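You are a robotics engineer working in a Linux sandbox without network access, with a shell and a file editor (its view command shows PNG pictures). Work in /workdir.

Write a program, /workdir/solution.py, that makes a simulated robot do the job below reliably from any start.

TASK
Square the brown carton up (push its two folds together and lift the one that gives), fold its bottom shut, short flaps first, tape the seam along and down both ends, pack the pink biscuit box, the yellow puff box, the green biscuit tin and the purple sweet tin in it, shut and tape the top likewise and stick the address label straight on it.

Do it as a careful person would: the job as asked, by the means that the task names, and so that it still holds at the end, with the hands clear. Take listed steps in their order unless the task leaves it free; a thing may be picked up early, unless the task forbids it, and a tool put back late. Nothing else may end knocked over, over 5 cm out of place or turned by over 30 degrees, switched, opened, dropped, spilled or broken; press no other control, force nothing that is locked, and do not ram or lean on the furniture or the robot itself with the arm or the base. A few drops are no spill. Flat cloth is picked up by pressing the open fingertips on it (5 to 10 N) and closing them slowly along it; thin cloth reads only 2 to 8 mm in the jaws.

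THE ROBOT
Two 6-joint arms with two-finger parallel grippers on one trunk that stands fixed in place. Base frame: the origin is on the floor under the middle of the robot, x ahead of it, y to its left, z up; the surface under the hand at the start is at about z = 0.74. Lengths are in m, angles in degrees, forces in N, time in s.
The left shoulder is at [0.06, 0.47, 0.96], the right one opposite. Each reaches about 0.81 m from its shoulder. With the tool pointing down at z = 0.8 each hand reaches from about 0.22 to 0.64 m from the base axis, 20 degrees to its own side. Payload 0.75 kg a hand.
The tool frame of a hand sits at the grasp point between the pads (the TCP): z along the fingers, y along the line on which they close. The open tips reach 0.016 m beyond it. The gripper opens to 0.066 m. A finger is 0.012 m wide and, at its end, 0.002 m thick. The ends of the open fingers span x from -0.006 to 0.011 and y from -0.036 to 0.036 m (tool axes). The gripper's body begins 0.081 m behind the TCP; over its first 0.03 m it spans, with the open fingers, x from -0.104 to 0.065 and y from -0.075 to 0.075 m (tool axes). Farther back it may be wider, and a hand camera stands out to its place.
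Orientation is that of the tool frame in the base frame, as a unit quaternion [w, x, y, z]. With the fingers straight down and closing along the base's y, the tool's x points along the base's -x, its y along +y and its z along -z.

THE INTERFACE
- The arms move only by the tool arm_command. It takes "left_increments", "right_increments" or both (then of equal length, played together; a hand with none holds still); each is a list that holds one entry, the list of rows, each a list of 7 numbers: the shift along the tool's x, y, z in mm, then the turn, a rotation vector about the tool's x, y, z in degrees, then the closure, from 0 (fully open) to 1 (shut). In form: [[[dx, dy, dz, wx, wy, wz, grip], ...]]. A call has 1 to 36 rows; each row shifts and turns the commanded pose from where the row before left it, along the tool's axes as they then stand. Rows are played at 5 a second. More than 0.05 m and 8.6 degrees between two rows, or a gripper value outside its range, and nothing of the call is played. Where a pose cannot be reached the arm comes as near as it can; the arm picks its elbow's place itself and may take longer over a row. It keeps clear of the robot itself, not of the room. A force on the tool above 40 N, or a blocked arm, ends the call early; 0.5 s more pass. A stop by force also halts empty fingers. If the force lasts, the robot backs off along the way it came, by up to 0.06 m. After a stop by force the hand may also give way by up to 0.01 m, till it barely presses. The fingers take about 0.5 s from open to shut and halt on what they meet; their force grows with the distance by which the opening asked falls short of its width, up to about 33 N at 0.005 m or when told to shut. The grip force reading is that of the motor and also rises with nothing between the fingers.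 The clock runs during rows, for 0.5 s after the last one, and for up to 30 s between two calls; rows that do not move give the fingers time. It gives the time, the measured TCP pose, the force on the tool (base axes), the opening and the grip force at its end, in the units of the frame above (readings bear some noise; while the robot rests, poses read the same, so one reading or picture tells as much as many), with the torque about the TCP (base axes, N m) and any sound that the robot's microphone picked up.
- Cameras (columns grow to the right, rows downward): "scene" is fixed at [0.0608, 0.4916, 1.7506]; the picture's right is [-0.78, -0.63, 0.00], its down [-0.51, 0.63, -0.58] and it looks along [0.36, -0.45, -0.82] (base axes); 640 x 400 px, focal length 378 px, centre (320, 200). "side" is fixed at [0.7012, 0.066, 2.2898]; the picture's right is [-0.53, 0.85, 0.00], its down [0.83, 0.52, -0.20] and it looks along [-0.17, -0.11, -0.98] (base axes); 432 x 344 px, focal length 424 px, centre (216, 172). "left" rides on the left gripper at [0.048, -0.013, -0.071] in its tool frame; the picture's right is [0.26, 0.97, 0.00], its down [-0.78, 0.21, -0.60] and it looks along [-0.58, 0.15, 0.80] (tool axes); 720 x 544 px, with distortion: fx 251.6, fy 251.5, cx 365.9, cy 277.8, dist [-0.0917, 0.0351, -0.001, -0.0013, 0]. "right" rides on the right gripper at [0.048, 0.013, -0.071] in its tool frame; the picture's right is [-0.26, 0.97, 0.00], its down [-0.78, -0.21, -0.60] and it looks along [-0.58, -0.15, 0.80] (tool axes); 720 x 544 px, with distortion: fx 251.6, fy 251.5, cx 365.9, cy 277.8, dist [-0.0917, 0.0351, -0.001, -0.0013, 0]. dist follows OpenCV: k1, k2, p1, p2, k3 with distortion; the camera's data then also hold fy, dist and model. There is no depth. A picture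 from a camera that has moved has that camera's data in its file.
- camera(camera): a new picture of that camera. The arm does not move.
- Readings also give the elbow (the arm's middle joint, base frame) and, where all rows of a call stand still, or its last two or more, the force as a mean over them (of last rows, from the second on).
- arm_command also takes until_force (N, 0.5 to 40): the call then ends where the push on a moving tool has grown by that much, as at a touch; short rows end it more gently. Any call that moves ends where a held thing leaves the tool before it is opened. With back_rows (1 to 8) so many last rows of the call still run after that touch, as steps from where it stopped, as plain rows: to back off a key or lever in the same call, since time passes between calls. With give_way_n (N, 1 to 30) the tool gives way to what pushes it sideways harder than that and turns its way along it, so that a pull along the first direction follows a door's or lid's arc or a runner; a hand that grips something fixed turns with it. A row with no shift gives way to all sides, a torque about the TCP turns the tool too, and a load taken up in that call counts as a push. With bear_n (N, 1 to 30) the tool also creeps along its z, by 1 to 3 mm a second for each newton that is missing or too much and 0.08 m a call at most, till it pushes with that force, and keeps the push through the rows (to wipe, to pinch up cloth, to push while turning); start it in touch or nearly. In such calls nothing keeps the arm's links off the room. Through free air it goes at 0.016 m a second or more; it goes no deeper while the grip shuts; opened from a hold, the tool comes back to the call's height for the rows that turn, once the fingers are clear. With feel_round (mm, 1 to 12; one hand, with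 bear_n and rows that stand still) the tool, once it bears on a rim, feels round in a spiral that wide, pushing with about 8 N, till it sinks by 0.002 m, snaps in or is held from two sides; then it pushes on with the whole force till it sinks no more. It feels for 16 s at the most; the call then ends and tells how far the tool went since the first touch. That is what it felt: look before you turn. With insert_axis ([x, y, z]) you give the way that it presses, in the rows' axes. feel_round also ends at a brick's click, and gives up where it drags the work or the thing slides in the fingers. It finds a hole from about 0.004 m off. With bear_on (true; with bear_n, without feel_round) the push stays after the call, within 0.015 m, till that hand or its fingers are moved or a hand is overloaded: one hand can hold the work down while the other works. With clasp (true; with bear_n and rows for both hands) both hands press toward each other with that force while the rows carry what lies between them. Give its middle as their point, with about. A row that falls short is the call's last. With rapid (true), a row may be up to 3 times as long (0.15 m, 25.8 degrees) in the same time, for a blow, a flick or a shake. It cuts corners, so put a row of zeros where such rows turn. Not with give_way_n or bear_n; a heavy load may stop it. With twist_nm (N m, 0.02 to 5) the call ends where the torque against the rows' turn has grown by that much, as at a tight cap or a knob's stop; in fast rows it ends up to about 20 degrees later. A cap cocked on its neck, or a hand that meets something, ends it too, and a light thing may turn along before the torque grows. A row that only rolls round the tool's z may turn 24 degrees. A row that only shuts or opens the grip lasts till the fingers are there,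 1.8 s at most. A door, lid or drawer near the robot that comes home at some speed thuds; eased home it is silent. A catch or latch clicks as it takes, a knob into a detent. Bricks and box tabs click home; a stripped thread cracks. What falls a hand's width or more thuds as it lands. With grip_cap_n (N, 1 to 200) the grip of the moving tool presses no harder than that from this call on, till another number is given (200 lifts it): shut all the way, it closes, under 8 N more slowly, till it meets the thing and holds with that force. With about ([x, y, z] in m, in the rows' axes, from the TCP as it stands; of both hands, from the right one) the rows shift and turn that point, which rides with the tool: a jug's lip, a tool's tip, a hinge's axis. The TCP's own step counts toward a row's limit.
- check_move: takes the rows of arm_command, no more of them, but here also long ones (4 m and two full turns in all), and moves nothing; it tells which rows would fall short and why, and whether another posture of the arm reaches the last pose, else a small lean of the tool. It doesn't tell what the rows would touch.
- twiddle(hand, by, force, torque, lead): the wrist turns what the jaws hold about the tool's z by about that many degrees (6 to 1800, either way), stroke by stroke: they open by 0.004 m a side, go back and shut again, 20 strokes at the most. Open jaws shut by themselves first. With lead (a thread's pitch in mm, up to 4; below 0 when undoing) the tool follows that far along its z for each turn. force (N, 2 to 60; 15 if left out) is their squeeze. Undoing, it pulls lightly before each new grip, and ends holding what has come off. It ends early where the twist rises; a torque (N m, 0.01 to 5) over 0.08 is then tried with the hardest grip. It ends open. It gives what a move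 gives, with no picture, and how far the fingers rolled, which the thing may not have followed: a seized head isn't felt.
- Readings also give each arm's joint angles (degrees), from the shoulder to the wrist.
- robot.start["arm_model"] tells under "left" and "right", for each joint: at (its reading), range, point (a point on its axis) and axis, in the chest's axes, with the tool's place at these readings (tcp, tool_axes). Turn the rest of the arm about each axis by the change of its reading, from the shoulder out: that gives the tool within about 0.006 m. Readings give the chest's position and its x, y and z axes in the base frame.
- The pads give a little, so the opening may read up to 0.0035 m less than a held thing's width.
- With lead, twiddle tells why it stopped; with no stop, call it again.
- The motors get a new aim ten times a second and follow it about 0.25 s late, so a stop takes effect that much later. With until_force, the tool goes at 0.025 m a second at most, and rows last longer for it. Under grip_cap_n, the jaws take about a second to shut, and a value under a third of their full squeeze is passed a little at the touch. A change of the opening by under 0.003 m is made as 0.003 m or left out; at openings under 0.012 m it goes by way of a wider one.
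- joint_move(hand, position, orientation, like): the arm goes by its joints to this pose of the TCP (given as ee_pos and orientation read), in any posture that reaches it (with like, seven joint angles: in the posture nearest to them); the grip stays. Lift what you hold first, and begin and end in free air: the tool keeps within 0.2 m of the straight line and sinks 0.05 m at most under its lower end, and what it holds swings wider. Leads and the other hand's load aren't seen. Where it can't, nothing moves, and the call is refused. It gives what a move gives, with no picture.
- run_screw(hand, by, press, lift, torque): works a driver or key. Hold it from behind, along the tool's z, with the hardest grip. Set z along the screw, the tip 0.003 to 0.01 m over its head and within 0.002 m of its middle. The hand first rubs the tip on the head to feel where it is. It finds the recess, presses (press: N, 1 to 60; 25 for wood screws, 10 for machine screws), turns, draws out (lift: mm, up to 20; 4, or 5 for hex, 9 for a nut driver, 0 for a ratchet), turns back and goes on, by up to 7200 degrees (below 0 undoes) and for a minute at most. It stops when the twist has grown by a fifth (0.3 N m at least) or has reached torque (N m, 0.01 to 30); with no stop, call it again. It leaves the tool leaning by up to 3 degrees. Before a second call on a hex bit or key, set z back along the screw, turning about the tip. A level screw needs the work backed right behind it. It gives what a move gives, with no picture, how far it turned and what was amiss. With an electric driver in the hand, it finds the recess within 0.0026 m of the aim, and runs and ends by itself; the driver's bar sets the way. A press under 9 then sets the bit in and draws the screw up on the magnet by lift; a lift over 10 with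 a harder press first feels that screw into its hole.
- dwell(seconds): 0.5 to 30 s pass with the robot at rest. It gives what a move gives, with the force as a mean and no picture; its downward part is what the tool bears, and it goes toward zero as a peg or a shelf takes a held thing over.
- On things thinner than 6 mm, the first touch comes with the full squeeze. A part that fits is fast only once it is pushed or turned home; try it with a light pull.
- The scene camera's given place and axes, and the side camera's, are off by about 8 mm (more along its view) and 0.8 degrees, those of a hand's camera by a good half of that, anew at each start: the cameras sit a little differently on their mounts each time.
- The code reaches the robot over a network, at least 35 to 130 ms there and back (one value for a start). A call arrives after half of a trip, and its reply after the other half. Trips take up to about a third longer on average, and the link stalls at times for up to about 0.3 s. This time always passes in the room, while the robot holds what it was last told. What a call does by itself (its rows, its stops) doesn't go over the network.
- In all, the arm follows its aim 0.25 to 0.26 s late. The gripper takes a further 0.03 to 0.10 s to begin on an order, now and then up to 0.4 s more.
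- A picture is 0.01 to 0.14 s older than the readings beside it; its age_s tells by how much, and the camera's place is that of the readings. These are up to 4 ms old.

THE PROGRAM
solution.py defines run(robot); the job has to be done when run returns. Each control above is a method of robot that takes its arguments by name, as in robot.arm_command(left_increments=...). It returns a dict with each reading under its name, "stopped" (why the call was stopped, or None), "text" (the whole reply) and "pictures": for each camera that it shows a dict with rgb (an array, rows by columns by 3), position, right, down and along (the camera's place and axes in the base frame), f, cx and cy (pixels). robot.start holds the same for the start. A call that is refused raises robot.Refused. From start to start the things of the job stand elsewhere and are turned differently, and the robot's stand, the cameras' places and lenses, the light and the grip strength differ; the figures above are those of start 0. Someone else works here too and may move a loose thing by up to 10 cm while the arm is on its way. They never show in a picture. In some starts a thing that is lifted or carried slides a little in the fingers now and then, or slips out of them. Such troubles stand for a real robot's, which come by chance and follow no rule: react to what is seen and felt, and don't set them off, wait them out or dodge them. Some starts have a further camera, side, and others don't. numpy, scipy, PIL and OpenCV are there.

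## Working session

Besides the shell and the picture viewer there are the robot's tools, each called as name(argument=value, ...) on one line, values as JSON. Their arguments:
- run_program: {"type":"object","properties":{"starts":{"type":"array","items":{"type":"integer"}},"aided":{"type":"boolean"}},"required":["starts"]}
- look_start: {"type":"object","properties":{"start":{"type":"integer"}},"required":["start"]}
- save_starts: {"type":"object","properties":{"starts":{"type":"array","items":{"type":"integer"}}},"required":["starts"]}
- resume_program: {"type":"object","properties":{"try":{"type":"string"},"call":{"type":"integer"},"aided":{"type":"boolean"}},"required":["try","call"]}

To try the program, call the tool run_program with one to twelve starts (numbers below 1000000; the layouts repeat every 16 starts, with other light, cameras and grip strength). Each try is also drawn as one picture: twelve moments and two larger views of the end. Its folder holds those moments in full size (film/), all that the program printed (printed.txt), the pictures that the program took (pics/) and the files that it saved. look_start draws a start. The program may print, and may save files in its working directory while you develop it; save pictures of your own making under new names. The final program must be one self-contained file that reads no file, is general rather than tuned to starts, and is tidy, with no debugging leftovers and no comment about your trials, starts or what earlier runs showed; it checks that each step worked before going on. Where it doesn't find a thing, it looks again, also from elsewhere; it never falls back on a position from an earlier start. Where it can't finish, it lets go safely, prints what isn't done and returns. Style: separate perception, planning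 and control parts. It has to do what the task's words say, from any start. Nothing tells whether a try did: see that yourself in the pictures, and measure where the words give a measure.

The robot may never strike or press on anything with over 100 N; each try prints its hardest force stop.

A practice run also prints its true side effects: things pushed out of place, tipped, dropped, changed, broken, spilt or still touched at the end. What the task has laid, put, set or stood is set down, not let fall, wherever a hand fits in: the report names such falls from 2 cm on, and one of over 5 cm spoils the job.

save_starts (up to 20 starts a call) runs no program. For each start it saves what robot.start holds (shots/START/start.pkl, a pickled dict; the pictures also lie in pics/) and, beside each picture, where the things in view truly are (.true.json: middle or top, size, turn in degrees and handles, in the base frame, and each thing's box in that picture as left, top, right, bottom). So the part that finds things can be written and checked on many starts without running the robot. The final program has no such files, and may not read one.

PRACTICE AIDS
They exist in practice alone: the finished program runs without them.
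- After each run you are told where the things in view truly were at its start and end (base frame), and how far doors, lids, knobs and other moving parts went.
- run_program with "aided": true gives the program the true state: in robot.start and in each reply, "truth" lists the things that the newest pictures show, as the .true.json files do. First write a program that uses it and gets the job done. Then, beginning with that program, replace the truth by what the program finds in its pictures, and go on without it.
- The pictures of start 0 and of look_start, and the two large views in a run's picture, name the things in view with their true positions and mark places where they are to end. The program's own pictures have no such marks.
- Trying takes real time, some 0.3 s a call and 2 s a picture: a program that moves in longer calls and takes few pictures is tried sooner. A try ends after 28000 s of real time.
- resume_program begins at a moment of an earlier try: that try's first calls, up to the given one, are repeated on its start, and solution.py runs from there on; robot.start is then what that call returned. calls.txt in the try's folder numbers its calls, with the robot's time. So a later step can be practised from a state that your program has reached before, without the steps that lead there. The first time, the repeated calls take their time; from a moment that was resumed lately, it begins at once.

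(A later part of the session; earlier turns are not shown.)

```bash
cd /workdir/dev; cat c_control.py harness.py
```

```text
# ======================================================================
# Control
# ======================================================================

ROW_TIME, ROW_SHIFT, ROW_TURN, CALL_ROWS = 0.2, 0.042, 7.0, 36
FULL_OPENING = 0.066
JOINT_GIVE = np.array([0.9, 0.14, 0.15, 0.55, 0.55, 1.0])     # degrees per N m
JOINT_PLAY = np.array([0.06, 0.27, 0.27, 0.1, 0.17, 0.12])    # degrees, from friction
PLAY_PER_TORQUE = np.array([0, 0.06, 0, 0, 0, 0])
NO_LOAD = (0.0, np.zeros(3))
NOTHING = np.zeros((0, 3))
OPEN, SHUT = 0.0, 1.0
FELL_SHORT, SLIPPED = "out of reach", "left the tool"
FINGERTIP = np.array((0.0025, 0, 0.017))


def closure(opening):
    return float(np.clip(1 - opening / FULL_OPENING, 0, 1))


def camera_mount(hand):
    s = SIDE[hand]
    axes = [[0.256 * s, -0.776, -0.5763], [0.9666, 0.2063 * s, 0.152 * s], [0.001 * s, -0.596, 0.803]]
    return pose((0.048, -0.0133 * s, -0.0707), square_up(np.array(axes)))


class Arm:
    """One arm: its calibration, its last readings and the command that it holds."""

    def __init__(self, hand):
        self.hand = hand
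        self.offsets = np.zeros(6)
        self.mount = camera_mount(hand)
        self.cast = np.zeros(2)
        self.blind = np.False_
        self.read = None
        self.aim = None
        self.command = None
        self.synced = False
        self.lean = np.zeros(6)
        self.grip = OPEN
        self.load = NO_LOAD
        self.held = NOTHING
        self.push = np.zeros(3)
        self.push_point = FINGERTIP
        self.width = FULL_OPENING

    def take_readings(self, reply):
        joints = np.array(reply[self.hand + "_joint angles"], float)[[0, 1, 3, 4, 5, 6]]
        J = jacobian(self.hand, joints)[:3]
        miss = np.array(reply[self.hand + "_ee_pos"]) - forward(self.hand, joints)[:3, 3]
        self.read = joints + np.degrees(J.T @ np.linalg.solve(J @ J.T + 0.01 * np.eye(3), miss))
        self.width = reply[self.hand + "_width"]

    @property
    def joints(self):
        return self.read + self.offsets

    @property
    def pose(self):
        return forward(self.hand, self.joints)

    @property
    def goal(self):
        return forward(self.hand, self.aim)

    @property
    def outline(self):
        return np.vstack([HAND_OUTLINE, self.held])

    def command_for(self, q, lean):
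        """The pose to command so that the soft joints come to rest at q."""
        torques = gravity_torques(self.hand, q, self.load)
        play = JOINT_PLAY + PLAY_PER_TORQUE * np.abs(torques)
        lever = forward(self.hand, q)[:3, :3] @ self.push_point
        torques = torques - jacobian(self.hand, q).T @ np.r_[self.push, np.cross(lever, self.push)]
        return forward(self.hand, q - self.offsets - JOINT_GIVE * torques + play * lean)

    def joints_along(self, poses):
        q, path = self.aim, []
        for T in poses:
            q = inverse(self.hand, T, q)
            if room_in_joints(q, self.offsets) < 0:
                raise Trouble(f"the {self.hand} hand cannot reach {np.round(T[:3, 3], 3)}")
            path.append(q)
        return path


def row_between(A, B, grip):
    D = inv(A) @ B
    return [*(D[:3, 3] * 1000).tolist(), *turn_of(D[:3, :3]).tolist(), float(grip)]


def rows_needed(A, B, speed):
    """How many rows the step takes at a speed in m/s; turns are slowed in proportion."""
    step = min(ROW_SHIFT, speed * ROW_TIME)
    turn = min(ROW_TURN, 1.5 + 250 * step)
    return max(np.linalg.norm(B[:3, 3] - A[:3, 3]) / step, np.linalg.norm(turn_of(A[:3, :3].T @ B[:3, :3])) / turn)


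def joint_rows(hand, route):
    rows = []
    for start, end in zip(route, route[1:]):
        poses = [forward(hand, q) for q in np.linspace(start, end, 9)]
        count = int(8 * max(rows_needed(A, B, 1.0) for A, B in zip(poses, poses[1:]))) + 1
        rows += list(np.linspace(start, end, count + 1)[1:])
    return rows


class Body:
    """Both arms and the link to the robot."""

    def __init__(self, robot):
        self.robot = robot
        self.arms = {hand: Arm(hand) for hand in SIDE}
        self.obstacles = {}
        self.heard = ""
        self.note(robot.start)

    def note(self, reply):
        self.heard += "".join(line for line in reply.get("text", "").splitlines() if line.startswith("heard"))
        for arm in self.arms.values():
            arm.take_readings(reply)
        return reply

    def other(self, hand):
        return self.arms["left" if hand == "right" else "right"]

    def views(self, *hands):
        self.play({hand: [self.arms[hand].aim] for hand in hands})
        return [View(self.robot.camera(camera=hand)["pictures"][hand], self.arms[hand],
                     [at(self.other(hand).pose, part) for part in (HAND_OUTLINE, self.other(hand).held)])
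                for hand in hands]

    def place(self, hand, T):
        """Go to a pose by a joint move, after which the commanded pose is known exactly."""
        arm = self.arms[hand]
        q = inverse(hand, T, arm.joints)
        lean = np.clip((q - arm.joints) / 0.3, -1, 1)
        command = arm.command_for(q, lean)
        x, y, z, w = Rotation.from_matrix(command[:3, :3]).as_quat()
        like = np.insert(q - arm.offsets, 2, 0.0)
        self.note(self.robot.joint_move(hand=hand, position=command[:3, 3].tolist(),
                                        orientation=[w, x, y, z], like=like.tolist()))
        arm.aim, arm.lean, arm.command, arm.synced = q, lean, command, True

    def resync(self, *hands):
        """In free air, renew the commanded pose of hands that were stopped."""
        for hand in hands:
            if not self.arms[hand].synced:
                self.place(hand, self.arms[hand].goal)

    def play(self, paths, grips=None, **options):
        """Play joint paths, one entry a row."""
        count = max(len(path) for path in paths.values())
        steps = {}
        for hand, path in paths.items():
            arm = self.arms[hand]
            grip = (grips or {}).get(hand, arm.grip)
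            grip = [grip] * count if np.isscalar(grip) else list(grip) + [grip[-1]] * count
            q, lean, steps[hand] = arm.aim, arm.lean, []
            for i in range(count):
                ahead = path[min(i, len(path) - 1)]
                lean, q = np.clip(lean + (ahead - q) / 0.15, -1, 1), ahead
                steps[hand].append((q, lean, arm.command_for(q, lean), grip[i]))
        while any(steps.values()):
            steps = self.split_long_rows(steps)
            count = len(next(iter(steps.values())))
            size = int(np.ceil(count / np.ceil(count / CALL_ROWS)))
            stopped, done = self.send({hand: s[:size] for hand, s in steps.items()}, options)
            if stopped and (SLIPPED not in stopped or self.drop_loads(stopped)):
                raise Trouble(stopped)
            steps = {hand: s[done:] for hand, s in steps.items()}

    def drop_loads(self, stopped):
        """Note which loads have slipped out. There may be none: a flap that folds away is reported the same way."""
        emptied = [arm for arm in self.arms.values() if len(arm.held) and f"{arm.hand} hand" in stopped]
        for arm in emptied:
            arm.held, arm.load = NOTHING, NO_LOAD
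        return emptied

    def split_long_rows(self, steps):
        before = {hand: (arm.aim, arm.lean, arm.command, arm.grip) for hand, arm in self.arms.items()}
        result = {hand: [] for hand in steps}
        for row in zip(*steps.values()):
            pairs = {hand: (before[hand], step) for hand, step in zip(steps, row)}
            parts = int(max(rows_needed(a[2], b[2], 1.0) for a, b in pairs.values()) / 1.17) + 1
            for hand, (a, b) in pairs.items():
                for t in np.arange(1, parts + 1) / parts:
                    result[hand].append((a[0] + (b[0] - a[0]) * t, b[1], blend(a[2], b[2], t), b[3]))
                before[hand] = b
        return result

    def send(self, steps, options):
        rows = {}
        for hand, part in steps.items():
            commands = [self.arms[hand].command] + [step[2] for step in part]
            rows[hand + "_increments"] = [[row_between(A, step[2], step[3]) for A, step in zip(commands, part)]]
        reply = self.note(self.robot.arm_command(**rows, **options))
        stopped = reply["stopped"] or (FELL_SHORT if FELL_SHORT in reply["text"] else None)
        done = len(part)
        digits = stopped.split("row ")[1].split()[0].strip(":,;") if "row " in (stopped or "") else ""
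        if digits.isdigit():
            done = int(np.clip(int(digits), 1, done))
        for hand, part in steps.items():
            arm = self.arms[hand]
            if stopped:
                self.follow_stop(arm, part, done - 1, stopped)
            else:
                arm.aim, arm.lean, arm.command, arm.grip = part[-1]
        return stopped, done

    def follow_stop(self, arm, part, row, why):
        """Work out where a stop has left the commanded pose."""
        measured = forward(arm.hand, arm.read)
        arm.grip, arm.lean = part[row][3], part[row][1]
        if "row's line" in why:
            line = [arm.command] + [step[2] for step in part]
            along = [blend(line[row], line[row + 1], t) for t in np.linspace(-2, 1, 61)]
            arm.command = min(along, key=lambda T: np.linalg.norm(T[:3, 3] - measured[:3, 3]))
        else:
            arm.command = arm.command_for(arm.joints, 0) if SLIPPED in why else measured
        arm.aim, arm.synced = arm.joints, False

    def move(self, speed, grips=None, **waypoints):
        """Straight tool moves through waypoints; with both hands the waypoints are passed together."""
        waypoints = {hand: [w] if isinstance(w, np.ndarray) else list(w) for hand, w in waypoints.items()}
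        last = {hand: self.arms[hand].goal for hand in waypoints}
        legs = [{hand: w[min(i, len(w) - 1)] for hand, w in waypoints.items()}
                for i in range(max(len(w) for w in waypoints.values()))]
        ends = [last] + legs
        lengths = [max(1e-6, *(rows_needed(a[h], b[h], speed) for h in a)) for a, b in zip(ends, legs)]
        lengths = [np.ceil(n) if n > 1.5 else n for n in lengths]
        marks = np.r_[0, np.cumsum(lengths)]
        poses = {hand: [] for hand in waypoints}
        for s in np.linspace(0, marks[-1], max(1, int(np.ceil(marks[-1] - 1e-3))) + 1)[1:]:
            i = min(len(legs) - 1, int(np.searchsorted(marks, s) - 1))
            for hand in poses:
                poses[hand].append(blend(ends[i][hand], legs[i][hand], (s - marks[i]) / lengths[i]))
        paths = {hand: self.arms[hand].joints_along(p) for hand, p in poses.items()}
        self.play(paths, grips)

    def swing(self, grips=None, **routes):
        """Free moves through joint waypoints."""
        paths = {hand: joint_rows(hand, [self.arms[hand].aim, *route]) for hand, route in routes.items()}
        self.play(paths, grips)

    def travel(self, grips=None, **targets):
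        """Go round all obstacles to joint angles, or to the first of some poses that are to be passed next."""
        for attempts_left in (2, 1, 0):
            try:
                return self.follow_routes(grips, targets)
            except Trouble as trouble:
                if str(trouble) != FELL_SHORT or not attempts_left:
                    raise

    def follow_routes(self, grips, targets):
        self.resync(*targets)
        now = {hand: arm.aim for hand, arm in self.arms.items()}
        routes = {}
        for hand, target in targets.items():
            arm, other = self.arms[hand], self.other(hand)
            end = posture_for(hand, target, arm.aim, arm.offsets) if isinstance(target, list) else target
            obstacles = [*self.obstacles.values(), Obstacle(forward(other.hand, now[other.hand]), other.outline)]
            routes[hand] = find_route(hand, arm.outline, arm.aim, end, obstacles)
            now[hand] = end
        if len(routes) == 2 and pass_freely({hand: [self.arms[hand].aim, *route] for hand, route in routes.items()}):
            return self.swing(grips, **routes)
        for hand, route in routes.items():
            self.swing(grips, **{hand: route})

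    def approach(self, speed, grips=None, **ways):
        """Travel to the first pose of each way and move through the second; the rest only choose the posture."""
        self.travel(grips, **ways)
        self.move(speed, **{hand: way[1] for hand, way in ways.items()})

    def press(self, **forces):
        """Set the force with which hands bear on what they touch in the next moves."""
        for hand, force in forces.items():
            self.arms[hand].push = np.zeros(3) + force

    def hold(self, rows=1, cap=None, **grips):
        """Stand still and work the fingers."""
        self.play({hand: [self.arms[hand].aim] * rows for hand in grips}, grips, **({"grip_cap_n": cap} if cap else {}))

    def feel_down(self, *hands):
        """Lower hands step by step till they meet a surface. Returns how far each has sunk."""
        start = {hand: self.arms[hand].goal[2, 3] for hand in hands}
        moving = list(hands)
        for _ in range(9):
            before = {hand: self.arms[hand].pose[2, 3] for hand in moving}
            self.move(0.02, **{hand: shifted(self.arms[hand].goal, -0.0025 * Z) for hand in moving})
            moving = [hand for hand in moving if before[hand] - self.arms[hand].pose[2, 3] > 0.00045]
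            if not moving:
                return {hand: start[hand] - self.arms[hand].pose[2, 3] for hand in hands}
        raise Trouble("the fingertips meet nothing")


# ---- development harness (not part of the final program)
import pickle, os, sys, time, traceback, json, functools
np.set_printoptions(precision=3, suppress=True, linewidth=220)
LOG = open('log.txt', 'w')
def log(*a): print(*a, file=LOG, flush=True)
class Tap:
    def __init__(s, robot): s.r = robot; s.start = robot.start; s.Refused = robot.Refused; s.n = 0; s.truth = {}; s.clock = robot.start.get('clock', 0); s.see(robot.start); s.last = robot.start
    def see(s, r):
        s.clock = r.get('clock', s.clock)
        for t in r.get('truth') or []: s.truth[t['name']] = dict(t, at=s.clock)
    def __getattr__(s, name):
        def f(**k):
            r = getattr(s.r, name)(**k); s.n += 1; s.see(r)
            if name != 'camera': s.last = r
            extra = [l for l in r['text'].split('\n') if l and not l.startswith(('left_', 'right_', 'chest', 'clock', 'right joints', 'left joints', 'stops so far', 'taken'))]
            if extra: log('      !', s.n, r.get('clock'), ' | '.join(extra)[:260])
            return r
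        return f
TAP = None; JOB = None; VIEWS = []; REC = []
def true_carton():
    T = TAP.truth
    if 'brown carton' not in T: return ''
    c = T['brown carton']; s = ''
    if 'brown carton back wall' in T:
        s = f"mid {((np.array(c['centre']) + T['brown carton back wall']['centre']) / 2).round(3)} "
    s += f"yaw {wrap(c.get('yaw', 0) + 90):.1f} tilt {c.get('tilt')} "
    for n, t in sorted(T.items()):
        if 'now' in t: s += ''.join(w[0] for w in n.split()[2:]) + ('=' if t['at'] >= TAP.clock - 1.0 else '~') + f"{t['now']:.0f} "
    return s
def true_thing(name):
    t = TAP.truth.get('blue tape gun' if name == GUN else name)
    return f"true {t['centre']} yaw {t['yaw']} tilt {t.get('tilt')}" if t else ''
def _spy_vision():
    g = globals(); fc, ft, vi, fw, tc = find_carton, find_thing, View.__init__, fits_well, tape_cover; last = [None]
    def init(s, picture, arm, *a):
        vi(s, picture, arm, *a); s.n = TAP.n
        VIEWS.append(dict(n=s.n, hand=arm.hand, read=s.read, in_the_way=s.in_the_way, truth=dict(TAP.truth), width=arm.width))
    def fits(a, c, least=40): last[0] = (a, c, least); return fw(a, c, least)
    def carton(views, guesses, spread, *a, **k):
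        t0 = time.time(); c = fc(views, guesses, spread, *a, **k); ns = [v.n for v in views]
        VIEWS[-1]['carton'] = (ns, [(x.stance, x.numbers) for x in guesses], spread, c and (c.stance, c.numbers))
        log('    carton', ns, c and (c.stance, c.numbers[:2].round(3).tolist(), c.numbers[2:].round().astype(int).tolist()), last[0], f'{time.time()-t0:.1f}s |', true_carton()); return c
    def thing(view, name, *a, **k):
        T = ft(view, name, *a, **k); log('    thing', view.n, name, None if T is None else (T[:3, 3], round(heading(T[:3, 0])), T[2, 1:3].round().astype(int).tolist()), true_thing(name)); return T
    def cover(view, *a):
        r = tc(view, *a); log('    tape', view.n, ''.join('?' if np.isnan(x) else '#' if x else '.' for x in r)); return r
    fh = find_hanging_label
    def hang(view, E):
        T = fh(view, E); log('    hanging', view.n, last[0], None if T is None else np.degrees(np.cross(X, (inv(JOB.carton.rim) @ T)[:3, 1])).round(1)); return T
    View.__init__ = init; g.update(find_hanging_label=hang, find_carton=carton, find_thing=thing, fits_well=fits, tape_cover=cover)
def _spy_job():
    quiet = ('spread_of_hands', 'bend', 'reach_folds', 'dab', 'steps', 'expect', 'push_both', 'look', 'see_carton', 'see_thing')
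    for name, f in list(vars(Job).items()):
        if callable(f) and not name.startswith('_') and name not in quiet:
            def wrap_(f, name):
                @functools.wraps(f)
                def g(s, *a, **k):
                    log(f'  > {name} {a[0] if a and isinstance(a[0], str) else ""} call {TAP.n} t={TAP.clock:.0f}'); save(f'{TAP.n:03d}')
                    try: return f(s, *a, **k)
                    except (Trouble, TAP.Refused) as e:
                        if not hasattr(e, 'told'):
                            e.told = 1; log('  TROUBLE', TAP.n, e, [(x.name, x.lineno) for x in traceback.extract_tb(e.__traceback__) if x.name != 'g'][:4]); status()
                        raise
                return g
            setattr(Job, name, wrap_(f, name))
    send = Body.send
    def spy(b, steps, options):
        r = send(b, steps, options); fr = [x for x in traceback.extract_stack() if hasattr(Job, x.name) and x.name != '__init__']
        where = (fr[-1].name, fr[-1].lineno) if fr else None
        REC.append((TAP.n, TAP.clock, where, r, {h: dict(pose=a.pose, goal=a.goal, push=a.push.copy(), width=a.width, F=TAP.last.get(h + '_wrist_force'), q=a.joints) for h, a in b.arms.items() if h in steps}))
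        if FILM and where and where[0] in FILM and FILM_FROM <= TAP.n: snap(where[0], FILM_CAMS)
        if ROLLER_LOG and where and where[0] == 'run_tape' and 'right' in steps and 'blue tape gun' in TAP.truth:
            h = b.heard.replace('heard: ', '').replace('rip', 'R').replace('snap', 'S').replace(', ', ''); b.heard = ''
            log('    roller', true_roller(JOB), f"w{JOB.right.width*1000:.1f} x{at(inv(JOB.carton.rim) @ JOB.right.pose, JOB.right.push_point)[0]*1000:.0f}", h)
        if TAP.n >= LAST_CALL: raise SystemExit
        return r
    Body.send = spy
def true_roller(j):
    TAP.camera(camera='scene'); T=TAP.truth; t=T['blue tape gun']; c=np.array(t['centre']); d=unit(c-t['handles'][0])
    zz=-j.right.pose[:3,2]; zz=unit(zz-d*(zz@d)); R=np.c_[d,np.cross(zz,d),zz]@rot_z(-heading((0.094,0.018)))
    mid=(np.array(T['brown carton']['centre'])+T['brown carton back wall']['centre'])/2; yaw=j.carton.yaw+wrap(T['brown carton']['yaw']+90-j.carton.yaw,180)
    P=inv(flat_pose(mid[0],mid[1],yaw,mid[2]+0.048))@pose(c,R)@ROLLER
    return f"{P[0,3]*1000:.0f},{P[1,3]*1000:.0f},{P[2,3]*1000:.0f} p{-np.degrees(np.arctan2(P[2,0],P[1,0])):.0f}"
ROLLER_LOG = False
FILM = (); FILM_CAMS = ('scene',); FILM_FROM = 0; LAST_CALL = 9999
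def status(tag=''):
    for h, a in JOB.body.arms.items():
        if a.aim is not None: log('   ', TAP.n, tag, h[0], 'p', a.pose[:3, 3], 'err', ((a.pose - a.goal)[:3, 3] * 1000).round(1), 'F', TAP.last.get(h + '_wrist_force'), 'w', a.width)
def snap(tag, cams=('scene',)):
    for c in cams: TAP.camera(camera=c)
    log('    snap', TAP.n, tag, true_carton(), TAP.truth.get('brown carton right wall', {}).get('centre'))
def save(tag):
    b = JOB.body; r = b.robot; b.robot = None
    for a in b.arms.values(): a.blind = np.packbits(a.blind) if np.ndim(a.blind) == 2 else a.blind
    def plain(o):
        if isinstance(o, (Body, Arm, Carton, Obstacle, Job)): return ('@', type(o).__name__, plain(vars(o)))
        if isinstance(o, dict): return {k: plain(v) for k, v in o.items()}
        return o
    pickle.dump((TAP.n, STEP[0], plain(JOB), TAP.truth), open(f'state_{tag}.pkl', 'wb')); b.robot = r
    for a in b.arms.values(): a.blind = np.unpackbits(a.blind).reshape(544, 720) > 0 if np.ndim(a.blind) == 1 else a.blind
def revive(o):
    if isinstance(o, tuple) and o and isinstance(o[0], str) and o[0] == '@':
        c = globals()[o[1]]; x = Arm('left') if c is Arm else c.__new__(c); x.__dict__.update(revive(o[2]))
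        if c is Arm and np.ndim(x.blind) == 1: x.blind = np.unpackbits(x.blind).reshape(544, 720) > 0
        return x
    return {k: revive(v) for k, v in o.items()} if isinstance(o, dict) else o
STEP = [0]; RESUME = None; STOP = None; FIRST = None; TRIES = 4; EXPERIMENT = None
final_run = run
def run(robot):
    global TAP, JOB
    TAP = Tap(robot); _spy_vision(); _spy_job(); JOB = Job(TAP); first = 0
    if RESUME:
        TAP.n, first, state, truth = pickle.load(open(RESUME, 'rb')); TAP.truth = {**truth, **TAP.truth}; old = revive(state)
        JOB.body.__dict__.update({k: v for k, v in vars(old.body).items() if k != 'robot'})
        JOB.__dict__.update({k: v for k, v in vars(old).items() if k not in ('body', 'left', 'right')}); JOB.left, JOB.right = JOB.body.arms.values()
        if len(JOB.right.held): JOB.right.held = GUN_OUTLINE if len(JOB.right.held) > 8 else LABEL_OUTLINE
    try:
        if EXPERIMENT: EXPERIMENT(JOB)
        else:
            steps = JOB.steps(); every = Job.steps; count = {}
            def numbered(i, what, step):
                def f():
                    STEP[0] = i; count[i] = count.get(i, 0) + 1; log(f'== {i} {what}')
                    if count[i] > TRIES: raise SystemExit
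                    return step()
                return what, f
            JOB.steps = lambda: [numbered(i, *s) for i, s in enumerate(steps)][first if FIRST is None else FIRST:STOP]
            real = Job; js = JOB.steps; del JOB.__dict__['steps']; real.steps = lambda s: js(); new = Job.__new__; Job.__init__ = lambda s, r: None; Job.__new__ = lambda c, *a: JOB
            final_run(TAP)
    except SystemExit: log('gave up')
    except Exception: log(traceback.format_exc()); print('EXC')
    log('end', TAP.n, TAP.clock, true_carton()); T = TAP.truth
    if T.get('address label', {}).get('centre', [0, 0, 0])[2] > 0.83 and JOB.carton: log('label', wrap(T['address label']['yaw'] - T['brown carton']['yaw'], 90), (at(inv(JOB.carton.rim), T['address label']['centre']) * 1000).round(), 'gun', true_thing(GUN))
    pickle.dump((REC, VIEWS), open('rec.pkl', 'wb')); save('end')
```

```bash
cd /workdir/dev; sed -n 255,408p d_job.py
```

```text
            self.expect(standing)
            body.move(0.1, **carry)
            body.hold(3, left=closure(0.03), right=closure(0.03))
            body.move(0.1, **both(lambda h: pose(carry[h][-1][:3, 3] + (-0.01, 0, 0.085), tool(0, -10))))
            self.see_carton()

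    # ---- shutting

    def fold_short_flaps(self):
        """Fold the short flaps in, crease them against their walls, and by that grip set the carton aslant."""
        body, rim = self.body, self.see_carton().rim

        def pushing(hand, angle, radius=0.047, off=CARD):
            return within_reach(hand, rim @ over_short_wall(hand, *on_flap(angle, radius, off)))

        body.approach(0.1, BOTH_OPEN, **both(lambda h: [pushing(h, 0, 0.11, 0.035), pushing(h, 0, 0.055, 0.02), pushing(h, 80)]))
        for start, inward, down in ((0, 3, 0), (40, 1, 2)):
            self.push_both(rim, (0, -inward, -down), (0, inward, -down))
            body.move(0.05, **both(lambda h: [pushing(h, start + step) for step in range(0, 41, 10)]))
        body.press(left=-3 * Z, right=-3 * Z)
        body.move(0.05, **both(lambda h: [rim @ over_short_wall(h, 0.045, -0.01), rim @ over_short_wall(h, 0.04, -0.03)]))
        body.press(left=0, right=0)
        shutting = [closure(opening) for opening in (0.05, 0.036, 0.024, 0.016, 0.011, 0.011)]
        body.hold(6, cap=200, left=shutting, right=shutting)

        aslant = self.expect(Carton.standing(self.carton.stance, TAPING_PLACE, (*self.carton.flaps[:2], 95, 95))).rim
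        lift = 0.012 if self.carton.stance == "bottom up" else 0.002
        way = [raised(blend(rim, aslant, t), lift) for t in np.linspace(0, 1, 6)] + [aslant]
        body.move(0.07, **both(lambda h: [frame @ over_short_wall(h, 0.04, -0.03) for frame in way]))
        body.hold(4, left=OPEN, right=OPEN)
        body.move(0.1, **both(lambda h: [within_reach(h, aslant @ over_short_wall(h, *place), 0.585)
                                         for place in ((0.05, 0.01), (0.03, 0.11))]))
        near, far = self.carton.flaps[:2]
        carton = self.see_carton(*(self.carton.with_flaps(near, far, *short) for short in ((10, 95), (95, 10))))
        require(min(carton.flaps[2:]) > 60, "a short flap stands open")

    def fold_long_flaps(self):
        body, rim = self.body, self.carton.rim
        off = 0.022 + FLAP * sind(max(0, -min(self.carton.flaps[:2])))
        body.approach(0.1, BOTH_POINTED, **both(lambda h: [
            within_reach(h, rim @ on_long_flap(h, *place)) for place in ((0, 0.105, off), (0, 0.048, off), (0,), (95,))]))
        for start, end, inward, down in ((0, 0, 4, 0), (0, 40, 6, 2), (40, 70, 3, 6), (70, 95, 0, 9)):
            self.push_both(rim, (-inward, 0, -down), (inward, 0, -down))
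            body.move(0.05, **both(lambda h: [rim @ on_long_flap(h, a) for a in np.linspace(start, end, 5)]))
        body.press(left=0, right=0)
        body.move(0.1, **both(lambda h: [rim @ on_long_flap(h, 60), rim @ on_long_flap(h, 30),
                                         rim @ shifted(on_long_flap(h, 25), (0, 0.05 * SIDE[h], 0.06))]))
        self.expect(self.carton.with_flaps(45, 45, 95, 95))
        carton = self.see_carton(*(self.carton.with_flaps(*long, 95, 95) for long in ((0, 45), (45, 0))), spread=(3, 12, 12, 0, 0))
        require(min(carton.flaps[:2]) > 18, "a long flap stands open")

    def tape_seam(self):
        body, shut = self.body, (90, 90, 95, 95)
        self.tidy_gun()
        carton = self.see_carton(self.carton.with_flaps(45, 45, 95, 95), spread=(3, 12, 12, 0, 0))
        if min(carton.flaps[:2]) > 78 and self.seam_is_taped():
            return
        if not is_near(carton.middle, TAPING_PLACE, 0.03, 10):
            self.drag_carton(TAPING_PLACE)
        rim = self.carton.rim
        body.approach(0.1, {"left": OPEN}, left=[rim @ astride_seam(up) for up in (0.09, 0.03, 0)])
        body.press(left=-12 * Z)
        body.move(0.05, left=rim @ astride_seam(0))
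        require((self.left.pose - self.left.goal)[2, 3] < 0.014, "the long flaps do not go down")
        self.expect(self.carton.with_flaps(*shut))
        rim = self.see_carton(spread=(2, 0, 0, 0, 0), hands=["right"]).rim
        self.take_gun()
        self.run_tape(rim)
        self.put_gun_back()
        self.tidy_gun()
        if not self.seam_is_taped():
            self.lanes.rotate(-1)
            raise Trouble("the tape does not cover the seam and both ends")

    def take_gun(self):
        body, right = self.body, self.right
        for _ in range(3):
            gun = self.see_thing(GUN)
            require(gun[2, 2] > 0.5, "the tape gun does not lie on its proper side")
            grasp, above = gun_grasp(gun, right.offsets)
            raising = gun_raising(shifted(gun, -0.05 * X))
            body.approach(0.1, {"right": closure(0.05)},
                          right=[above, blend(above, grasp, 0.45), grasp, *raising, raised(raising[-1], 0.15)])
            seen = find_thing(body.views("right")[0], GUN, gun)
            if seen is not None and is_near(seen, gun, 0.014, 5):
                break
            body.move(0.1, right=above)
        else:
            raise Trouble("the tape gun is not seen under the fingers")
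        body.move(0.06, right=gun_grasp(blend(gun, seen, 0.5), right.offsets)[0])
        self.gun_home = shifted(gun, -np.clip(gun[1, 3] + 0.375, 0, 0.02) * Y)
        body.hold(5, cap=200, right=SHUT)
        require(0.019 < right.width < 0.026, "the handle of the tape gun is not in the fingers")
        right.held = GUN_OUTLINE
        body.move(0.05, right=raising[0])
        right.load = (0.25, np.zeros(3))
        body.move(0.1, right=raising[1:])
        right.load = GUN_LOAD
        body.move(0.12, right=raised(raising[-1], 0.15))
        require(0.02 < right.width < 0.0227, "the tape gun does not sit straight in the fingers")

    def put_gun_back(self):
        body, right = self.body, self.right
        gun = self.things[GUN] = shifted(self.gun_home, -0.005 * X)
        grasp, above = gun_grasp(gun, right.offsets)
        lowering = gun_raising(shifted(gun, -0.045 * X))[::-1]
        body.approach(0.15, right=[raised(lowering[0], 0.17), raised(lowering[0], 0.01), *lowering, grasp])
        right.load = (0.25, np.zeros(3))
        body.move(0.1, right=lowering)
        body.move(0.05, right=grasp)
        right.held, right.load = NOTHING, NO_LOAD
        body.hold(6, right=[SHUT, SHUT, closure(0.05)])
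        body.move(0.1, right=[grasp @ pose(-0.05 * Z), above])

    def tidy_gun(self):
        """See that the tape gun lies as and where it was taken; if it has fallen otherwise, put that right."""
        if self.gun_home is None:
            return
        turning_place = flat_pose(self.gun_home[0, 3] - 0.04, -0.38, 10, 0) @ GUN_OVERTURNED
        for _ in range(8):
            gun = self.see_thing(GUN)
            place = self.gun_home if gun[2, 2] > 0 else turning_place
            if is_on_edge(gun):
                way = gun_tipping(gun)
                self.body.approach(0.1, {"right": closure(0.002)}, right=way)
                self.body.move(0.05, right=way[2:])
            elif not is_near(gun, place, 0.02, 10):
                obstacles = [self.body.obstacles["carton"], *obstacles_among({LABEL: self.things[LABEL]})]
                self.lead_gun(gun_dragging(gun, place, obstacles))
            elif place is turning_place:
                self.lead_gun(gun_rolling(gun))
            else:
                self.gun_home = None
                return
        raise Trouble("the tape gun is not back in its place")

    def lead_gun(self, way):
        """Take the lying gun by its handle and lead it along the table."""
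        body, poses = self.body, handle_way(way, self.right)
        body.approach(0.1, {"right": closure(0.05)}, right=[within_reach("right", raised(poses[0], 0.1)), *poses])
        body.hold(5, cap=200, right=SHUT)
        require(0.019 < self.right.width < 0.026, "the handle of the tape gun is not in the fingers")
        self.things[GUN] = way[len(poses) - 1]
        body.move(0.05, right=poses)
        body.hold(4, right=closure(0.06))
        clear = poses[-1] @ pose(-0.06 * Z)
        body.move(0.1, right=[within_reach("right", T) for T in (clear, raised(clear, 0.06))])

    def run_tape(self, rim):
        """Roll the tape up the right end, along the seam and down the left end, and cut it by tipping the gun."""
        body, right = self.body, self.right
        wall, top = END_WALL + ROLLER_RADIUS, 0.0015 + ROLLER_RADIUS
        lane = rim @ pose((self.lanes[0], 0, 0)) @ GUN_DROOP
        straight, miss = right.width, np.zeros(3)
```

```bash
cd /workdir/dev; grep -n "GUN" b_vision.py | head -30; sed -n '/^def gun_shape/,/^def /p;/^def find_shape/,/^def [a-e,g-z]/p' b_vision.py | head -120; ls /workdir/runs/112_start131 /workdir/runs/112_start131/film | head -60
```

```text
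8:GUN, LABEL = "tape gun", "address label"
12:GUN_LYING, GUN_OVERTURNED = (pose((TABLE + 0.029) * Z, rot_x(roll)) for roll in (0, 180))
13:GUN_ON_EDGE = pose((TABLE + 0.046) * Z, rot_x(90) @ rot_z(7)), pose((TABLE + 0.051) * Z, rot_x(-90) @ rot_z(-22))
444:    if name == GUN:
445:        rests = (GUN_LYING, GUN_OVERTURNED, *GUN_ON_EDGE)
def gun_shape(T):
    """The handle and the roll; the tape that runs to the nose shows only while the gun stands on edge."""
    tape = [block(T @ pose((0.109, -0.011, 0.002), rot_z(-43)), (0.07, 0.002, 0.047))] if is_on_edge(T) else []
    return [block(T, (0.149, 0.0215, 0.026), (-0.079, -0.0175, 0)), drum(T, (0.11, 0.11, 0.047), (0.035, 0.01, 0.002)),
            *tape]


def is_on_edge(T):
def find_shape(view, colour, shape_at, rests, period, expected=None, glossy=False, telltale=None):
    """The frame of a thing that rests in one of some ways, each given as its frame at no shift and turn; or None."""
    own = colour(view)
    evidence = np.maximum(own, glare(view)) if glossy else own
    marks = np.maximum(telltale(view), 0) if telltale else np.zeros_like(own)
    turns, found = range(-period // 2, period // 2, 15), []
    for rest in rests:
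        def shape(numbers):
            return shape_at(flat_pose(*numbers, 0) @ rest)

        places = blobs(view, own, rest[2, 3], 4) + blobs(view, marks, rest[2, 3])
        starts = [best_overlap([view], [evidence + 4 * marks], shape,
                               [(*(place - (rot_z(yaw) @ part.mean(axis=0))[:2]), yaw) for yaw in turns], (0.012, 0.012, 8))
                  for place in places for part in shape_at(rest)[:2]]
        if expected is not None:
            starts.append((*expected[:2, 3], heading(expected[:3, 0])))
        for start in starts:
            (x, y, yaw), agree, clash = fit_outline([view], [evidence], shape, start, (0.01, 0.01, 8),
                                                    reaches=(20, 12, 8, 4, 3))
            if fits_well(agree, clash, 25) and all(share_of(view, own, [solid]) > 0.2 for solid in shape((x, y, yaw))):
                found.append((agree - 2 * clash + 8 * (rest is rests[0]), flat_pose(x, y, wrap(yaw, period), 0) @ rest))
    return max(found, key=lambda entry: entry[0])[1] if found else None


def share_of(view, evidence, solids):
/workdir/runs/112_start131:
calls.txt
film
film.png
log.txt
pics
printed.txt
rec.pkl
solution.py
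state_261.pkl
state_273.pkl
state_281.pkl
state_283.pkl
state_316.pkl
state_324.pkl
state_325.pkl
state_358.pkl
state_366.pkl
state_367.pkl
state_391.pkl
state_399.pkl
state_end.pkl

/workdir/runs/112_start131/film:
00_0s.png
01_23s.png
02_49s.png
03_82s.png
04_106s.png
05_140s.png
06_177s.png
07_221s.png
08_276s.png
09_365s.png
10_450s.png
11_548s.png
```

```bash
cd /workdir/runs/112_start131; ls pics | head -30; head -30 log.txt | cut -c1-220
```

```text
303_right.json
303_right.png
310_right.json
310_right.png
327_right.json
327_right.png
330_right.json
330_right.png
333_right.json
333_right.png
336_right.json
336_right.png
339_right.json
339_right.png
342_right.json
342_right.png
346_right.json
346_right.png
349_right.json
349_right.png
352_right.json
352_right.png
355_right.json
355_right.png
358_right.json
358_right.png
371_right.json
371_right.png
374_right.json
374_right.png
== 6 tape the bottom
  > tape_seam  call 261 t=374
  > tidy_gun  call 261 t=374
    thing 264 tape gun (array([ 0.523, -0.393,  0.786]), -89, [1, 0]) true [0.514, -0.398, 0.786] yaw -90.0 tilt 90
    thing 270 tape gun (array([ 0.583, -0.385,  0.786]), -70, [1, 0]) true [0.573, -0.391, 0.786] yaw -72.0 tilt 90
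      ! 273 391.2 stopped in row 8 (right hand): the force on the tool passed its limit at 47 N (the readings are from after the stop); the commanded pose is now the measured one
  TROUBLE 273 stopped in row 8 (right hand): the force on the tool passed its limit at 47 N (the readings are from after the stop); the commanded pose is now the measured one [('tidy_gun', 1695), ('move', 1260), ('play',
    273  l p [0.394 0.347 1.017] err [-0.4 -1.7  9.3] F [0.8, -0.6, 0.4] w 0.0659
    273  r p [ 0.595 -0.406  0.855] err [0. 0. 0.] F [1.5, 0.8, 6.8] w 0.0021
  > let_go  call 273 t=391
  > park  call 281 t=401
== 6 tape the bottom
  > tape_seam  call 283 t=403
  > tidy_gun  call 283 t=403
    thing 286 tape gun None true [0.592, -0.363, 0.788] yaw -93.0 tilt 52
    thing 289 tape gun None true [0.592, -0.363, 0.788] yaw -93.0 tilt 52
    thing 292 tape gun None true [0.592, -0.363, 0.788] yaw -93.0 tilt 52
    thing 295 tape gun None true [0.592, -0.363, 0.788] yaw -93.0 tilt 52
    thing 298 tape gun None true [0.592, -0.363, 0.788] yaw -93.0 tilt 52
    thing 301 tape gun None true [0.592, -0.363, 0.788] yaw -93.0 tilt 52
    thing 304 tape gun (array([ 0.588, -0.354,  0.786]), -91, [1, 0]) true [0.592, -0.363, 0.788] yaw -93.0 tilt 52
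    thing 307 tape gun None true [0.592, -0.363, 0.788] yaw -93.0 tilt 52
    thing 310 tape gun None true [0.592, -0.363, 0.788] yaw -93.0 tilt 52
    thing 313 tape gun None true [0.592, -0.363, 0.788] yaw -93.0 tilt 52
    thing 316 tape gun None true [0.592, -0.363, 0.788] yaw -93.0 tilt 52
  TROUBLE 316 the tape gun is not seen [('tidy_gun', 1690), ('see_thing', 1430)]
    316  l p [0.393 0.347 1.015] err [-1.3 -1.3  6.9] F [0.3, 0.3, 0.6] w 0.0659
    316  r p [ 0.487 -0.411  1.007] err [ 0.9  2.  -0.2] F [5.4, 0.8, 0.9] w 0.0659
  > let_go  call 316 t=444
  > park  call 324 t=454
```

View /workdir/runs/112_start131/film.png

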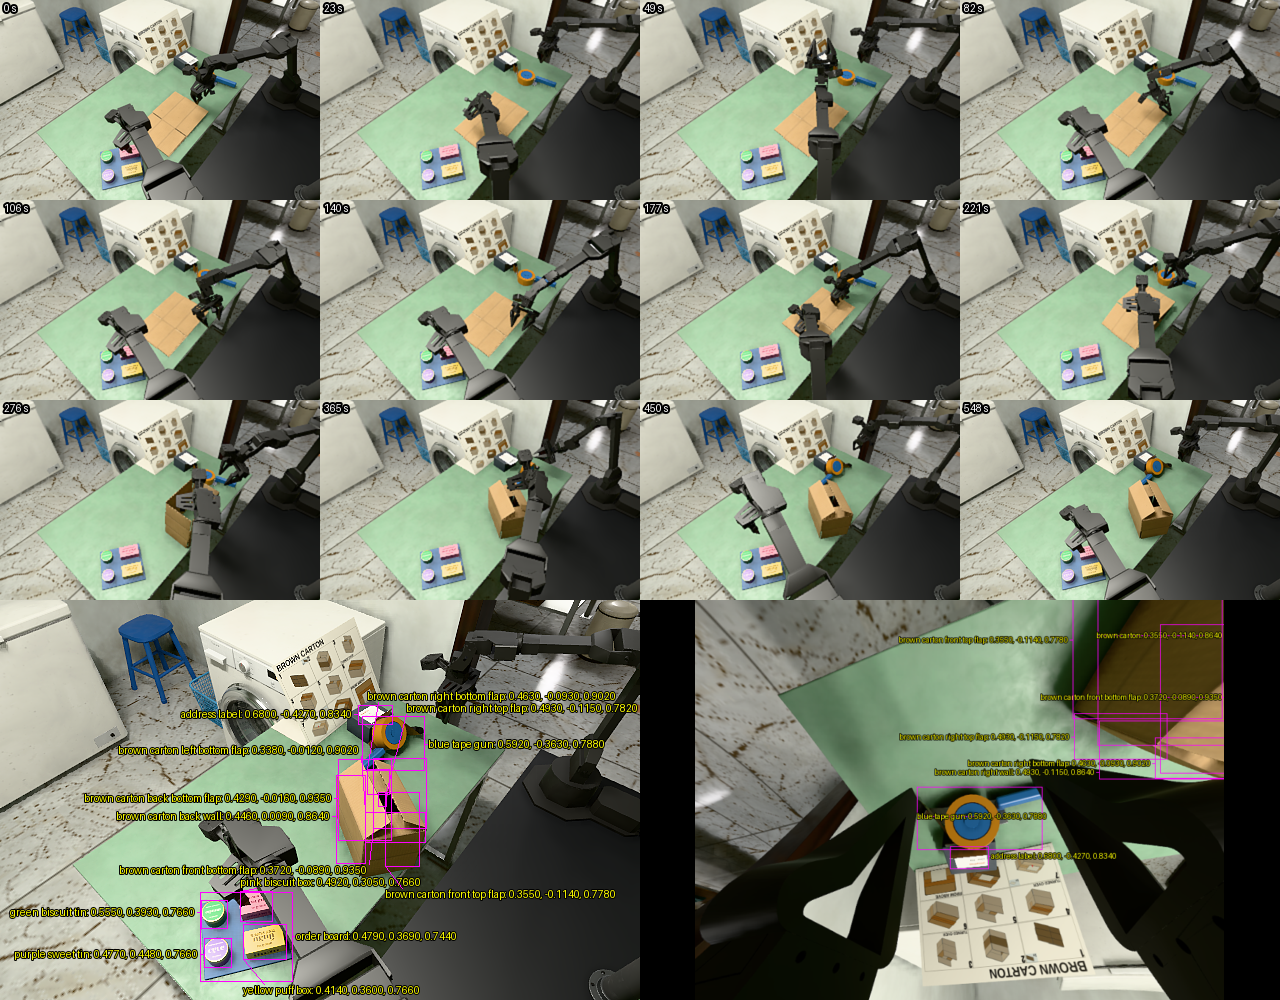

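```bash
cd /workdir/runs/112_start131; ls pics | wc -l; ls ../111_start131/pics | head -50 | tr '\n' ' '; cat /workdir/dev/dv.py | head -60; cat /workdir/dev/dry2.py
```

```text
64
000_left.json 000_left.png 000_right.json 000_right.png 000_scene.json 000_scene.png 000_side.json 000_side.png 006_left.json 006_left.png 009_left.json 009_left.png 013_left.json 013_left.png 016_left.json 016_left.png 020_left.json 020_left.png 023_left.json 023_left.png 027_left.json 027_left.png 030_left.json 030_left.png 034_left.json 034_left.png 038_left.json 038_left.png 042_left.json 042_left.png 048_left.json 048_left.png 051_left.json 051_left.png 055_left.json 055_left.png 058_left.json 058_left.png 062_left.json 062_left.png 067_right.json 067_right.png 071_right.json 071_right.png 074_right.json 074_right.png 078_right.json 078_right.png 082_right.json 082_right.png import pickle,glob,sys,warnings; warnings.simplefilter("ignore")
exec(open('/workdir/dev/a_geom.py').read())
for f in sorted(glob.glob('/workdir/dev/b_*.py')): exec(open(f).read())
exec(open('/workdir/dev/c_control.py').read())
for f in sorted(glob.glob('/workdir/dev/d_*.py')): exec(open(f).read())
np.set_printoptions(precision=3,suppress=True,linewidth=200)
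def proj(p,T,X):
    c=(np.asarray(X)-T[:3,3])@T[:3,:3]; x=c[...,0]/c[...,2]; y=c[...,1]/c[...,2]
    if 'dist' in p:
        k1,k2,p1,p2,k3=p['dist']; r=x*x+y*y; f=1+k1*r+k2*r*r
        x,y=x*f+2*p1*x*y+p2*(r+2*x*x), y*f+p1*(r+2*y*y)+2*p2*x*y
    u=np.stack([p['f']*x+p['cx'],p.get('fy',p['f'])*y+p['cy']],-1); u[c[...,2]<0.005]=-1e4; return u
def ortho_view(p,T,o,ex,ey,ra,rb,res,grid=0.01,gamma=0.55):
    a=np.arange(ra[0],ra[1],res); b=np.arange(rb[1],rb[0],-res)
    P=np.asarray(o)+a[None,:,None]*np.asarray(ex)+b[:,None,None]*np.asarray(ey); u=proj(p,T,P).astype(np.float32)
    im=cv2.remap(p['rgb'],u[...,0],u[...,1],cv2.INTER_CUBIC); im=(255*(im/255.)**gamma).astype(np.uint8); ov=im.copy()
    for g in np.arange(np.ceil(ra[0]/grid)*grid,ra[1],grid):
        x=int(round((g-ra[0])/res)); cv2.line(ov,(x,0),(x,len(b)),(255,0,0),1); cv2.putText(im,f'{g*1000:.0f}',(x+1,10),0,0.33,(255,255,0),1)
    for g in np.arange(np.ceil(rb[0]/grid)*grid,rb[1],grid):
        y=int(round((rb[1]-g)/res)); cv2.line(ov,(0,y),(len(a),y),(255,0,0),1); cv2.putText(im,f'{g*1000:.0f}',(1,y-1),0,0.33,(255,255,0),1)
    return cv2.addWeighted(im,0.7,ov,0.3,0)
def show(ims,cols=3,out='/workdir/v/a.png'):
    h=max(i.shape[0] for i in ims);w=max(i.shape[1] for i in ims);cols=min(cols,len(ims)); W=np.zeros((h*-(-len(ims)//cols),w*cols,3),np.uint8)
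    for k,i in enumerate(ims): W[k//cols*h:k//cols*h+i.shape[0],k%cols*w:k%cols*w+i.shape[1]]=i
    cv2.imwrite(out,W[:,:,::-1])
def load(pat):
    f=sorted(glob.glob('/workdir/runs/'+pat))[-1]; p,arms,truth=pickle.load(open(f,'rb')); c=f[:-4].split('_')[-1]
    tcp={h:forward(h,a[0]+a[1]) for h,a in arms.items()}
    T=tcp[c]@arms[c][2] if c in arms else pose(p['position'],square_up(np.c_[p['right'],p['down'],p['along']]))
    return p,T,tcp,truth
def mkview(d,arm):
    arm.read=d['read']; v=View(d['picture'],arm); v.d=d; return v
def overlay(v,solids,ev=None,camera=None,scale=0.6):
    p=v.d['picture']; K=np.array([[p['f'],0,p['cx']],[0,p['fy'],p['cy']],[0,0,1]]); im=cv2.undistort(p['rgb'],K,np.array(p['dist']))
    im=(255*(im/255.)**0.75).astype(np.uint8)
    if solids:
        px,hs=hulls_of(v,solids,camera); m=paint([px[h] for h in hs],im.shape[:2]); cs,_=cv2.findContours(m,cv2.RETR_LIST,cv2.CHAIN_APPROX_NONE); cv2.drawContours(im,cs,-1,(255,0,0),1)
        if ev is not None:
            for t in Outline(v,ev,solids,camera,4).target: cv2.circle(im,tuple(np.int32(t+0.5).tolist()),2,(0,0,255),-1)
    return cv2.resize(im[::-1,::-1],None,fx=scale,fy=scale,interpolation=cv2.INTER_AREA)
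def flat_true(t):
    t=t['brown carton']; yaw=t['yaw']+90; c=np.array(t['centre'])-rot_z(yaw)@(0,0.075,0); return Carton('lying',c[0],c[1],yaw,88)
def data(s):
    D=pickle.load(open(f'/workdir/runs/076_start{s}/data.pkl','rb')); arms={h:Arm(h) for h in SIDE}; C=pickle.load(open('/workdir/dev/cals.pkl','rb'))[s]
    for h in arms: arms[h].__dict__.update(C[h])
    return D,arms
import json
def revive(o):
    if isinstance(o, tuple) and o and isinstance(o[0], str) and o[0] == '@':
        c = globals()[o[1]]; x = Arm('left') if c is Arm else c.__new__(c); x.__dict__.update(revive(o[2]))
        if c is Arm and np.ndim(x.blind) == 1: x.blind = np.unpackbits(x.blind).reshape(544, 720) > 0
        return x
    return {k: revive(v) for k, v in o.items()} if isinstance(o, dict) else o
class Run:
    def __init__(s,pat='[0-9]*'):
        s.d=sorted(glob.glob('/workdir/runs/'+pat+'*/'))[-1]; s.rec,vs=pickle.load(open(s.d+'rec.pkl','rb')); s.vs={v['n']:v for v in vs}
        s.job=revive(pickle.load(open(s.d+'state_end.pkl','rb'))[2]); s.arms=s.job.body.arms
        pics=sorted((f for f in glob.glob(s.d+'pics/*.png') if '/000_' not in f),key=lambda f:int(f.split('/')[-1].split('_')[0]))
        ns=[int(l.split()[0]) for l in open(s.d+'calls.txt') if l.split()[-1]=='camera']; s.pic=dict(zip(ns[::-1],pics[::-1]))
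    def view(s,n):
"""kinematic dry run of the whole job over layouts, with clearances"""
exec(open('/workdir/dev/dv.py').read())
import json,time,traceback
GUNY={0:-0.42,2:-0.368,4:-0.42,5:-0.352,7:-0.394,9:-0.37,11:-0.47}
ROOMIEST=roomiest; COS=set()
def layout(s):
    T={}
    for c in ('scene','side','left','right'):
        try: j=json.load(open(f'/workdir/shots/{s}/pics/000_{c}.true.json'))
        except: continue
        for t in (j if isinstance(j,list) else j.get('things',j.get('truth'))): T[t['name']]=t
    W={n:flat_pose(*T[n]['centre'][:2],T[n]['yaw']*(n in BOXES),T[n]['foot_top_z'][1]) for n in BOXES+TINS}
    t=T[LABEL]; W[LABEL]=flat_pose(*t['centre'][:2],t['yaw']+90,0.815)
    W[GUN]=flat_pose(0.36 if s in(5,7,8,9,11) else 0.41 if s in(0,12,13) else 0.46,GUNY.get(s,-0.35 if s%2 else -0.47),9,0.769)
    return W,flat_true(T)
def one(s,verbose):
    W,flat=layout(s); start=pickle.load(open(f'/workdir/shots/{s}/start.pkl','rb')); g=globals()
    class Fake:
        Refused=Exception
        def __init__(x): x.start=start
    job=Job(Fake()); b=job.body; rows=[0,0]; worst={}; cur=['']
    obs={n:Obstacle(W[n],np.vstack((box_shape if n in BOXES else tin_shape)(np.eye(4)))) for n in BOXES+TINS}
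    class Drum:
        def distance(x,p):
            l=at(inv(W[GUN]),p)-(0.0367,0.009,0); be=np.stack([np.hypot(l[...,0],l[...,1])-0.055,np.abs(l[...,2])-0.029],-1); return np.min(np.linalg.norm(np.maximum(be,0),axis=-1)+np.minimum(be.max(-1),0),axis=-1)
    obs.update(roll=Drum(),handle=Obstacle(W[GUN],gun_shape(np.eye(4))[0]),nose=Obstacle(W[GUN],[(0.09,-0.065,-0.029),(0.152,-0.03,0.029)]),feeder=Obstacle(W[LABEL],[(-0.033,-0.06,-0.075),(0.085,0.06,0)]),label=Obstacle(W[LABEL],label_shape(np.eye(4))[0]),leaflet=Obstacle(W[LABEL]@pose((0.105,0,-0.075),rot_y(18)),[(0,-0.3,0),(0.2,0.21,0.33)]))
    def rec(k,v,lim):
        if v<lim: k=(cur[0],)+k; worst[k]=min(worst.get(k,1e9),v)
    def send(steps,options):
        fn=[f.name for f in traceback.extract_stack() if hasattr(Job,f.name) and f.name not in ("__init__","bend","reach_folds")]; cur[0]=fn[-1]
        for h,part in steps.items():
            a=b.arms[h]; q=np.array([a.aim]+[p[0] for p in part]); rec((h[0],'jump'),-np.abs(np.diff(q,axis=0)).max(),-22); rec((h[0],'room'),min(room_in_joints(x) for x in q),5)
            O=a.outline; FI=[1,2,3,4,5,17,18,19,20,21]; O[FI,1]-=np.sign(O[FI,1])*0.033*min(part[-1][3],0.67); P=np.array([at(forward(h,x),O) for x in q]); wr=np.array([arm_frames(h,x)[0][2] for x in q]); rec((h[0],'trunk'),1000*np.maximum(wr[:,0]-0.19,wr[:,2]-0.92).min(),0)
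            rec((h[0],'platform'),1000*np.maximum(P[...,0]-0.195,P[...,2]-0.855).min() if 'gun' not in cur[0] else 99,17)
            pl=np.maximum(P[...,0]-0.195,P[...,2]-0.855)
            if verbose and pl.min()<0.01 and 'gun' not in cur[0]: k=np.unravel_index(pl.argmin(),pl.shape); print(cur[0],h,'platform',k,len(P),P[k],O[k[1]])
            if cur[0]=='pack' and len(a.held): rec((h[0],'flaps'),1000*min(Obstacle(job.carton.rim,[(-0.075,0.108,-0.09),(0.075,0.116,0.072)]).distance(P).min(),9),12)
            rec((h[0],'table'),1000*(P[:,[i for i in range(P.shape[1]) if i%16>1 and i<32],2].min()-TABLE),8)
            if GUN in job.things and not len(b.arms['right'].held): W[GUN]=job.things[GUN]; obs.update(handle=Obstacle(W[GUN],gun_shape(np.eye(4))[0]),nose=Obstacle(W[GUN],[(0.09,-0.065,-0.029),(0.152,-0.03,0.029)]))
            for n,o in obs.items():
                if (n in('roll','handle','nose') and (len(b.arms['right'].held) or 'gun' in cur[0])) or (n in BOXES+TINS and n in gone) or (n=='label' and 'label' in cur[0]): continue
                rec((h[0],n[:6]),1000*o.distance(P).min(),8)
                if verbose and o.distance(P).min()<0.008: k=np.unravel_index(o.distance(P[:,:,None]).argmin(),P.shape[:2]); print(cur[0],n,rows[1],k[1],P[k],O[k[1]])
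            a.aim,a.lean,a.command,a.grip=part[-1]; a.read=a.aim-a.offsets
            a.width=(1-a.grip)*0.066 if a.grip<1 else {'stand_up':0.0025,'take_gun':0.0218,'run_tape':0.0218,'roll':0.0218}.get(cur[0],0.053)
        if cur[0]=='seam_is_taped' or (cur[0]=='look' and 'seam_is_taped' in fn):
            for h in steps:
                c=at(inv(job.carton.rim),at(b.arms[h].goal,b.arms[h].mount[:3,3]))-(0,SIDE[h]*END_WALL,-0.022); COS.add((h,round(SIDE[h]*unit(c)[1],2)))
        rows[0]+=len(part)+2.5; rows[1]+=1; return None,len(part)
    def place(h,T):
        a=b.arms[h]; a.aim=inverse(h,T,a.joints); a.command=a.command_for(a.aim,0); a.read=a.aim-a.offsets; a.synced=True
    b.send=send; b.place=place; b.views=lambda *h:[None]*len(h); b.feel_down=lambda *h:dict.fromkeys(h,0.007); gone=set()
    g.update(find_hanging_label=lambda *a:None,calibrate=lambda v:flat,find_carton=lambda v,gs,sp:gs[0],find_thing=lambda v,n,*a,**k:W[n],tape_cover=lambda *a:np.ones(5),find_shape=lambda *a:job.carton.rim@flat_pose(0,0,90,0))
    out=[]; PL=[]; g['roomiest']=lambda *a:(lambda p:(PL.append((*p[:2,3].round(3).tolist(),round(heading(p[:3,0])))),p)[1])(ROOMIEST(*a))
    for what,step in job.steps():
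        if what.startswith('pack'): gone.add(what[9:])
        t0=time.time(); r0=rows[0]
        try: step()
        except Trouble as e: print(s,'FAIL',what,e,[(f.name,f.lineno) for f in traceback.extract_tb(e.__traceback__)][1:]); break
        out.append(f'{what[:14]} {(rows[0]-r0)*0.2:.0f}s/{time.time()-t0:.1f}')
    print(s,PL,end='; ')
    if verbose: print(*out,sep='; '); print('total',rows[0]*0.2,rows[1])
    return worst
ALL={}
for s in [int(a) for a in sys.argv[1:]] or range(16):
    for k,v in one(s,len(sys.argv)==2).items(): ALL.setdefault(k,{})[s]=round(v)
for k,v in ALL.items(): print(*k,dict(sorted(v.items(),key=lambda x:x[1])[:5]),len(v))
print(sorted(COS))
```

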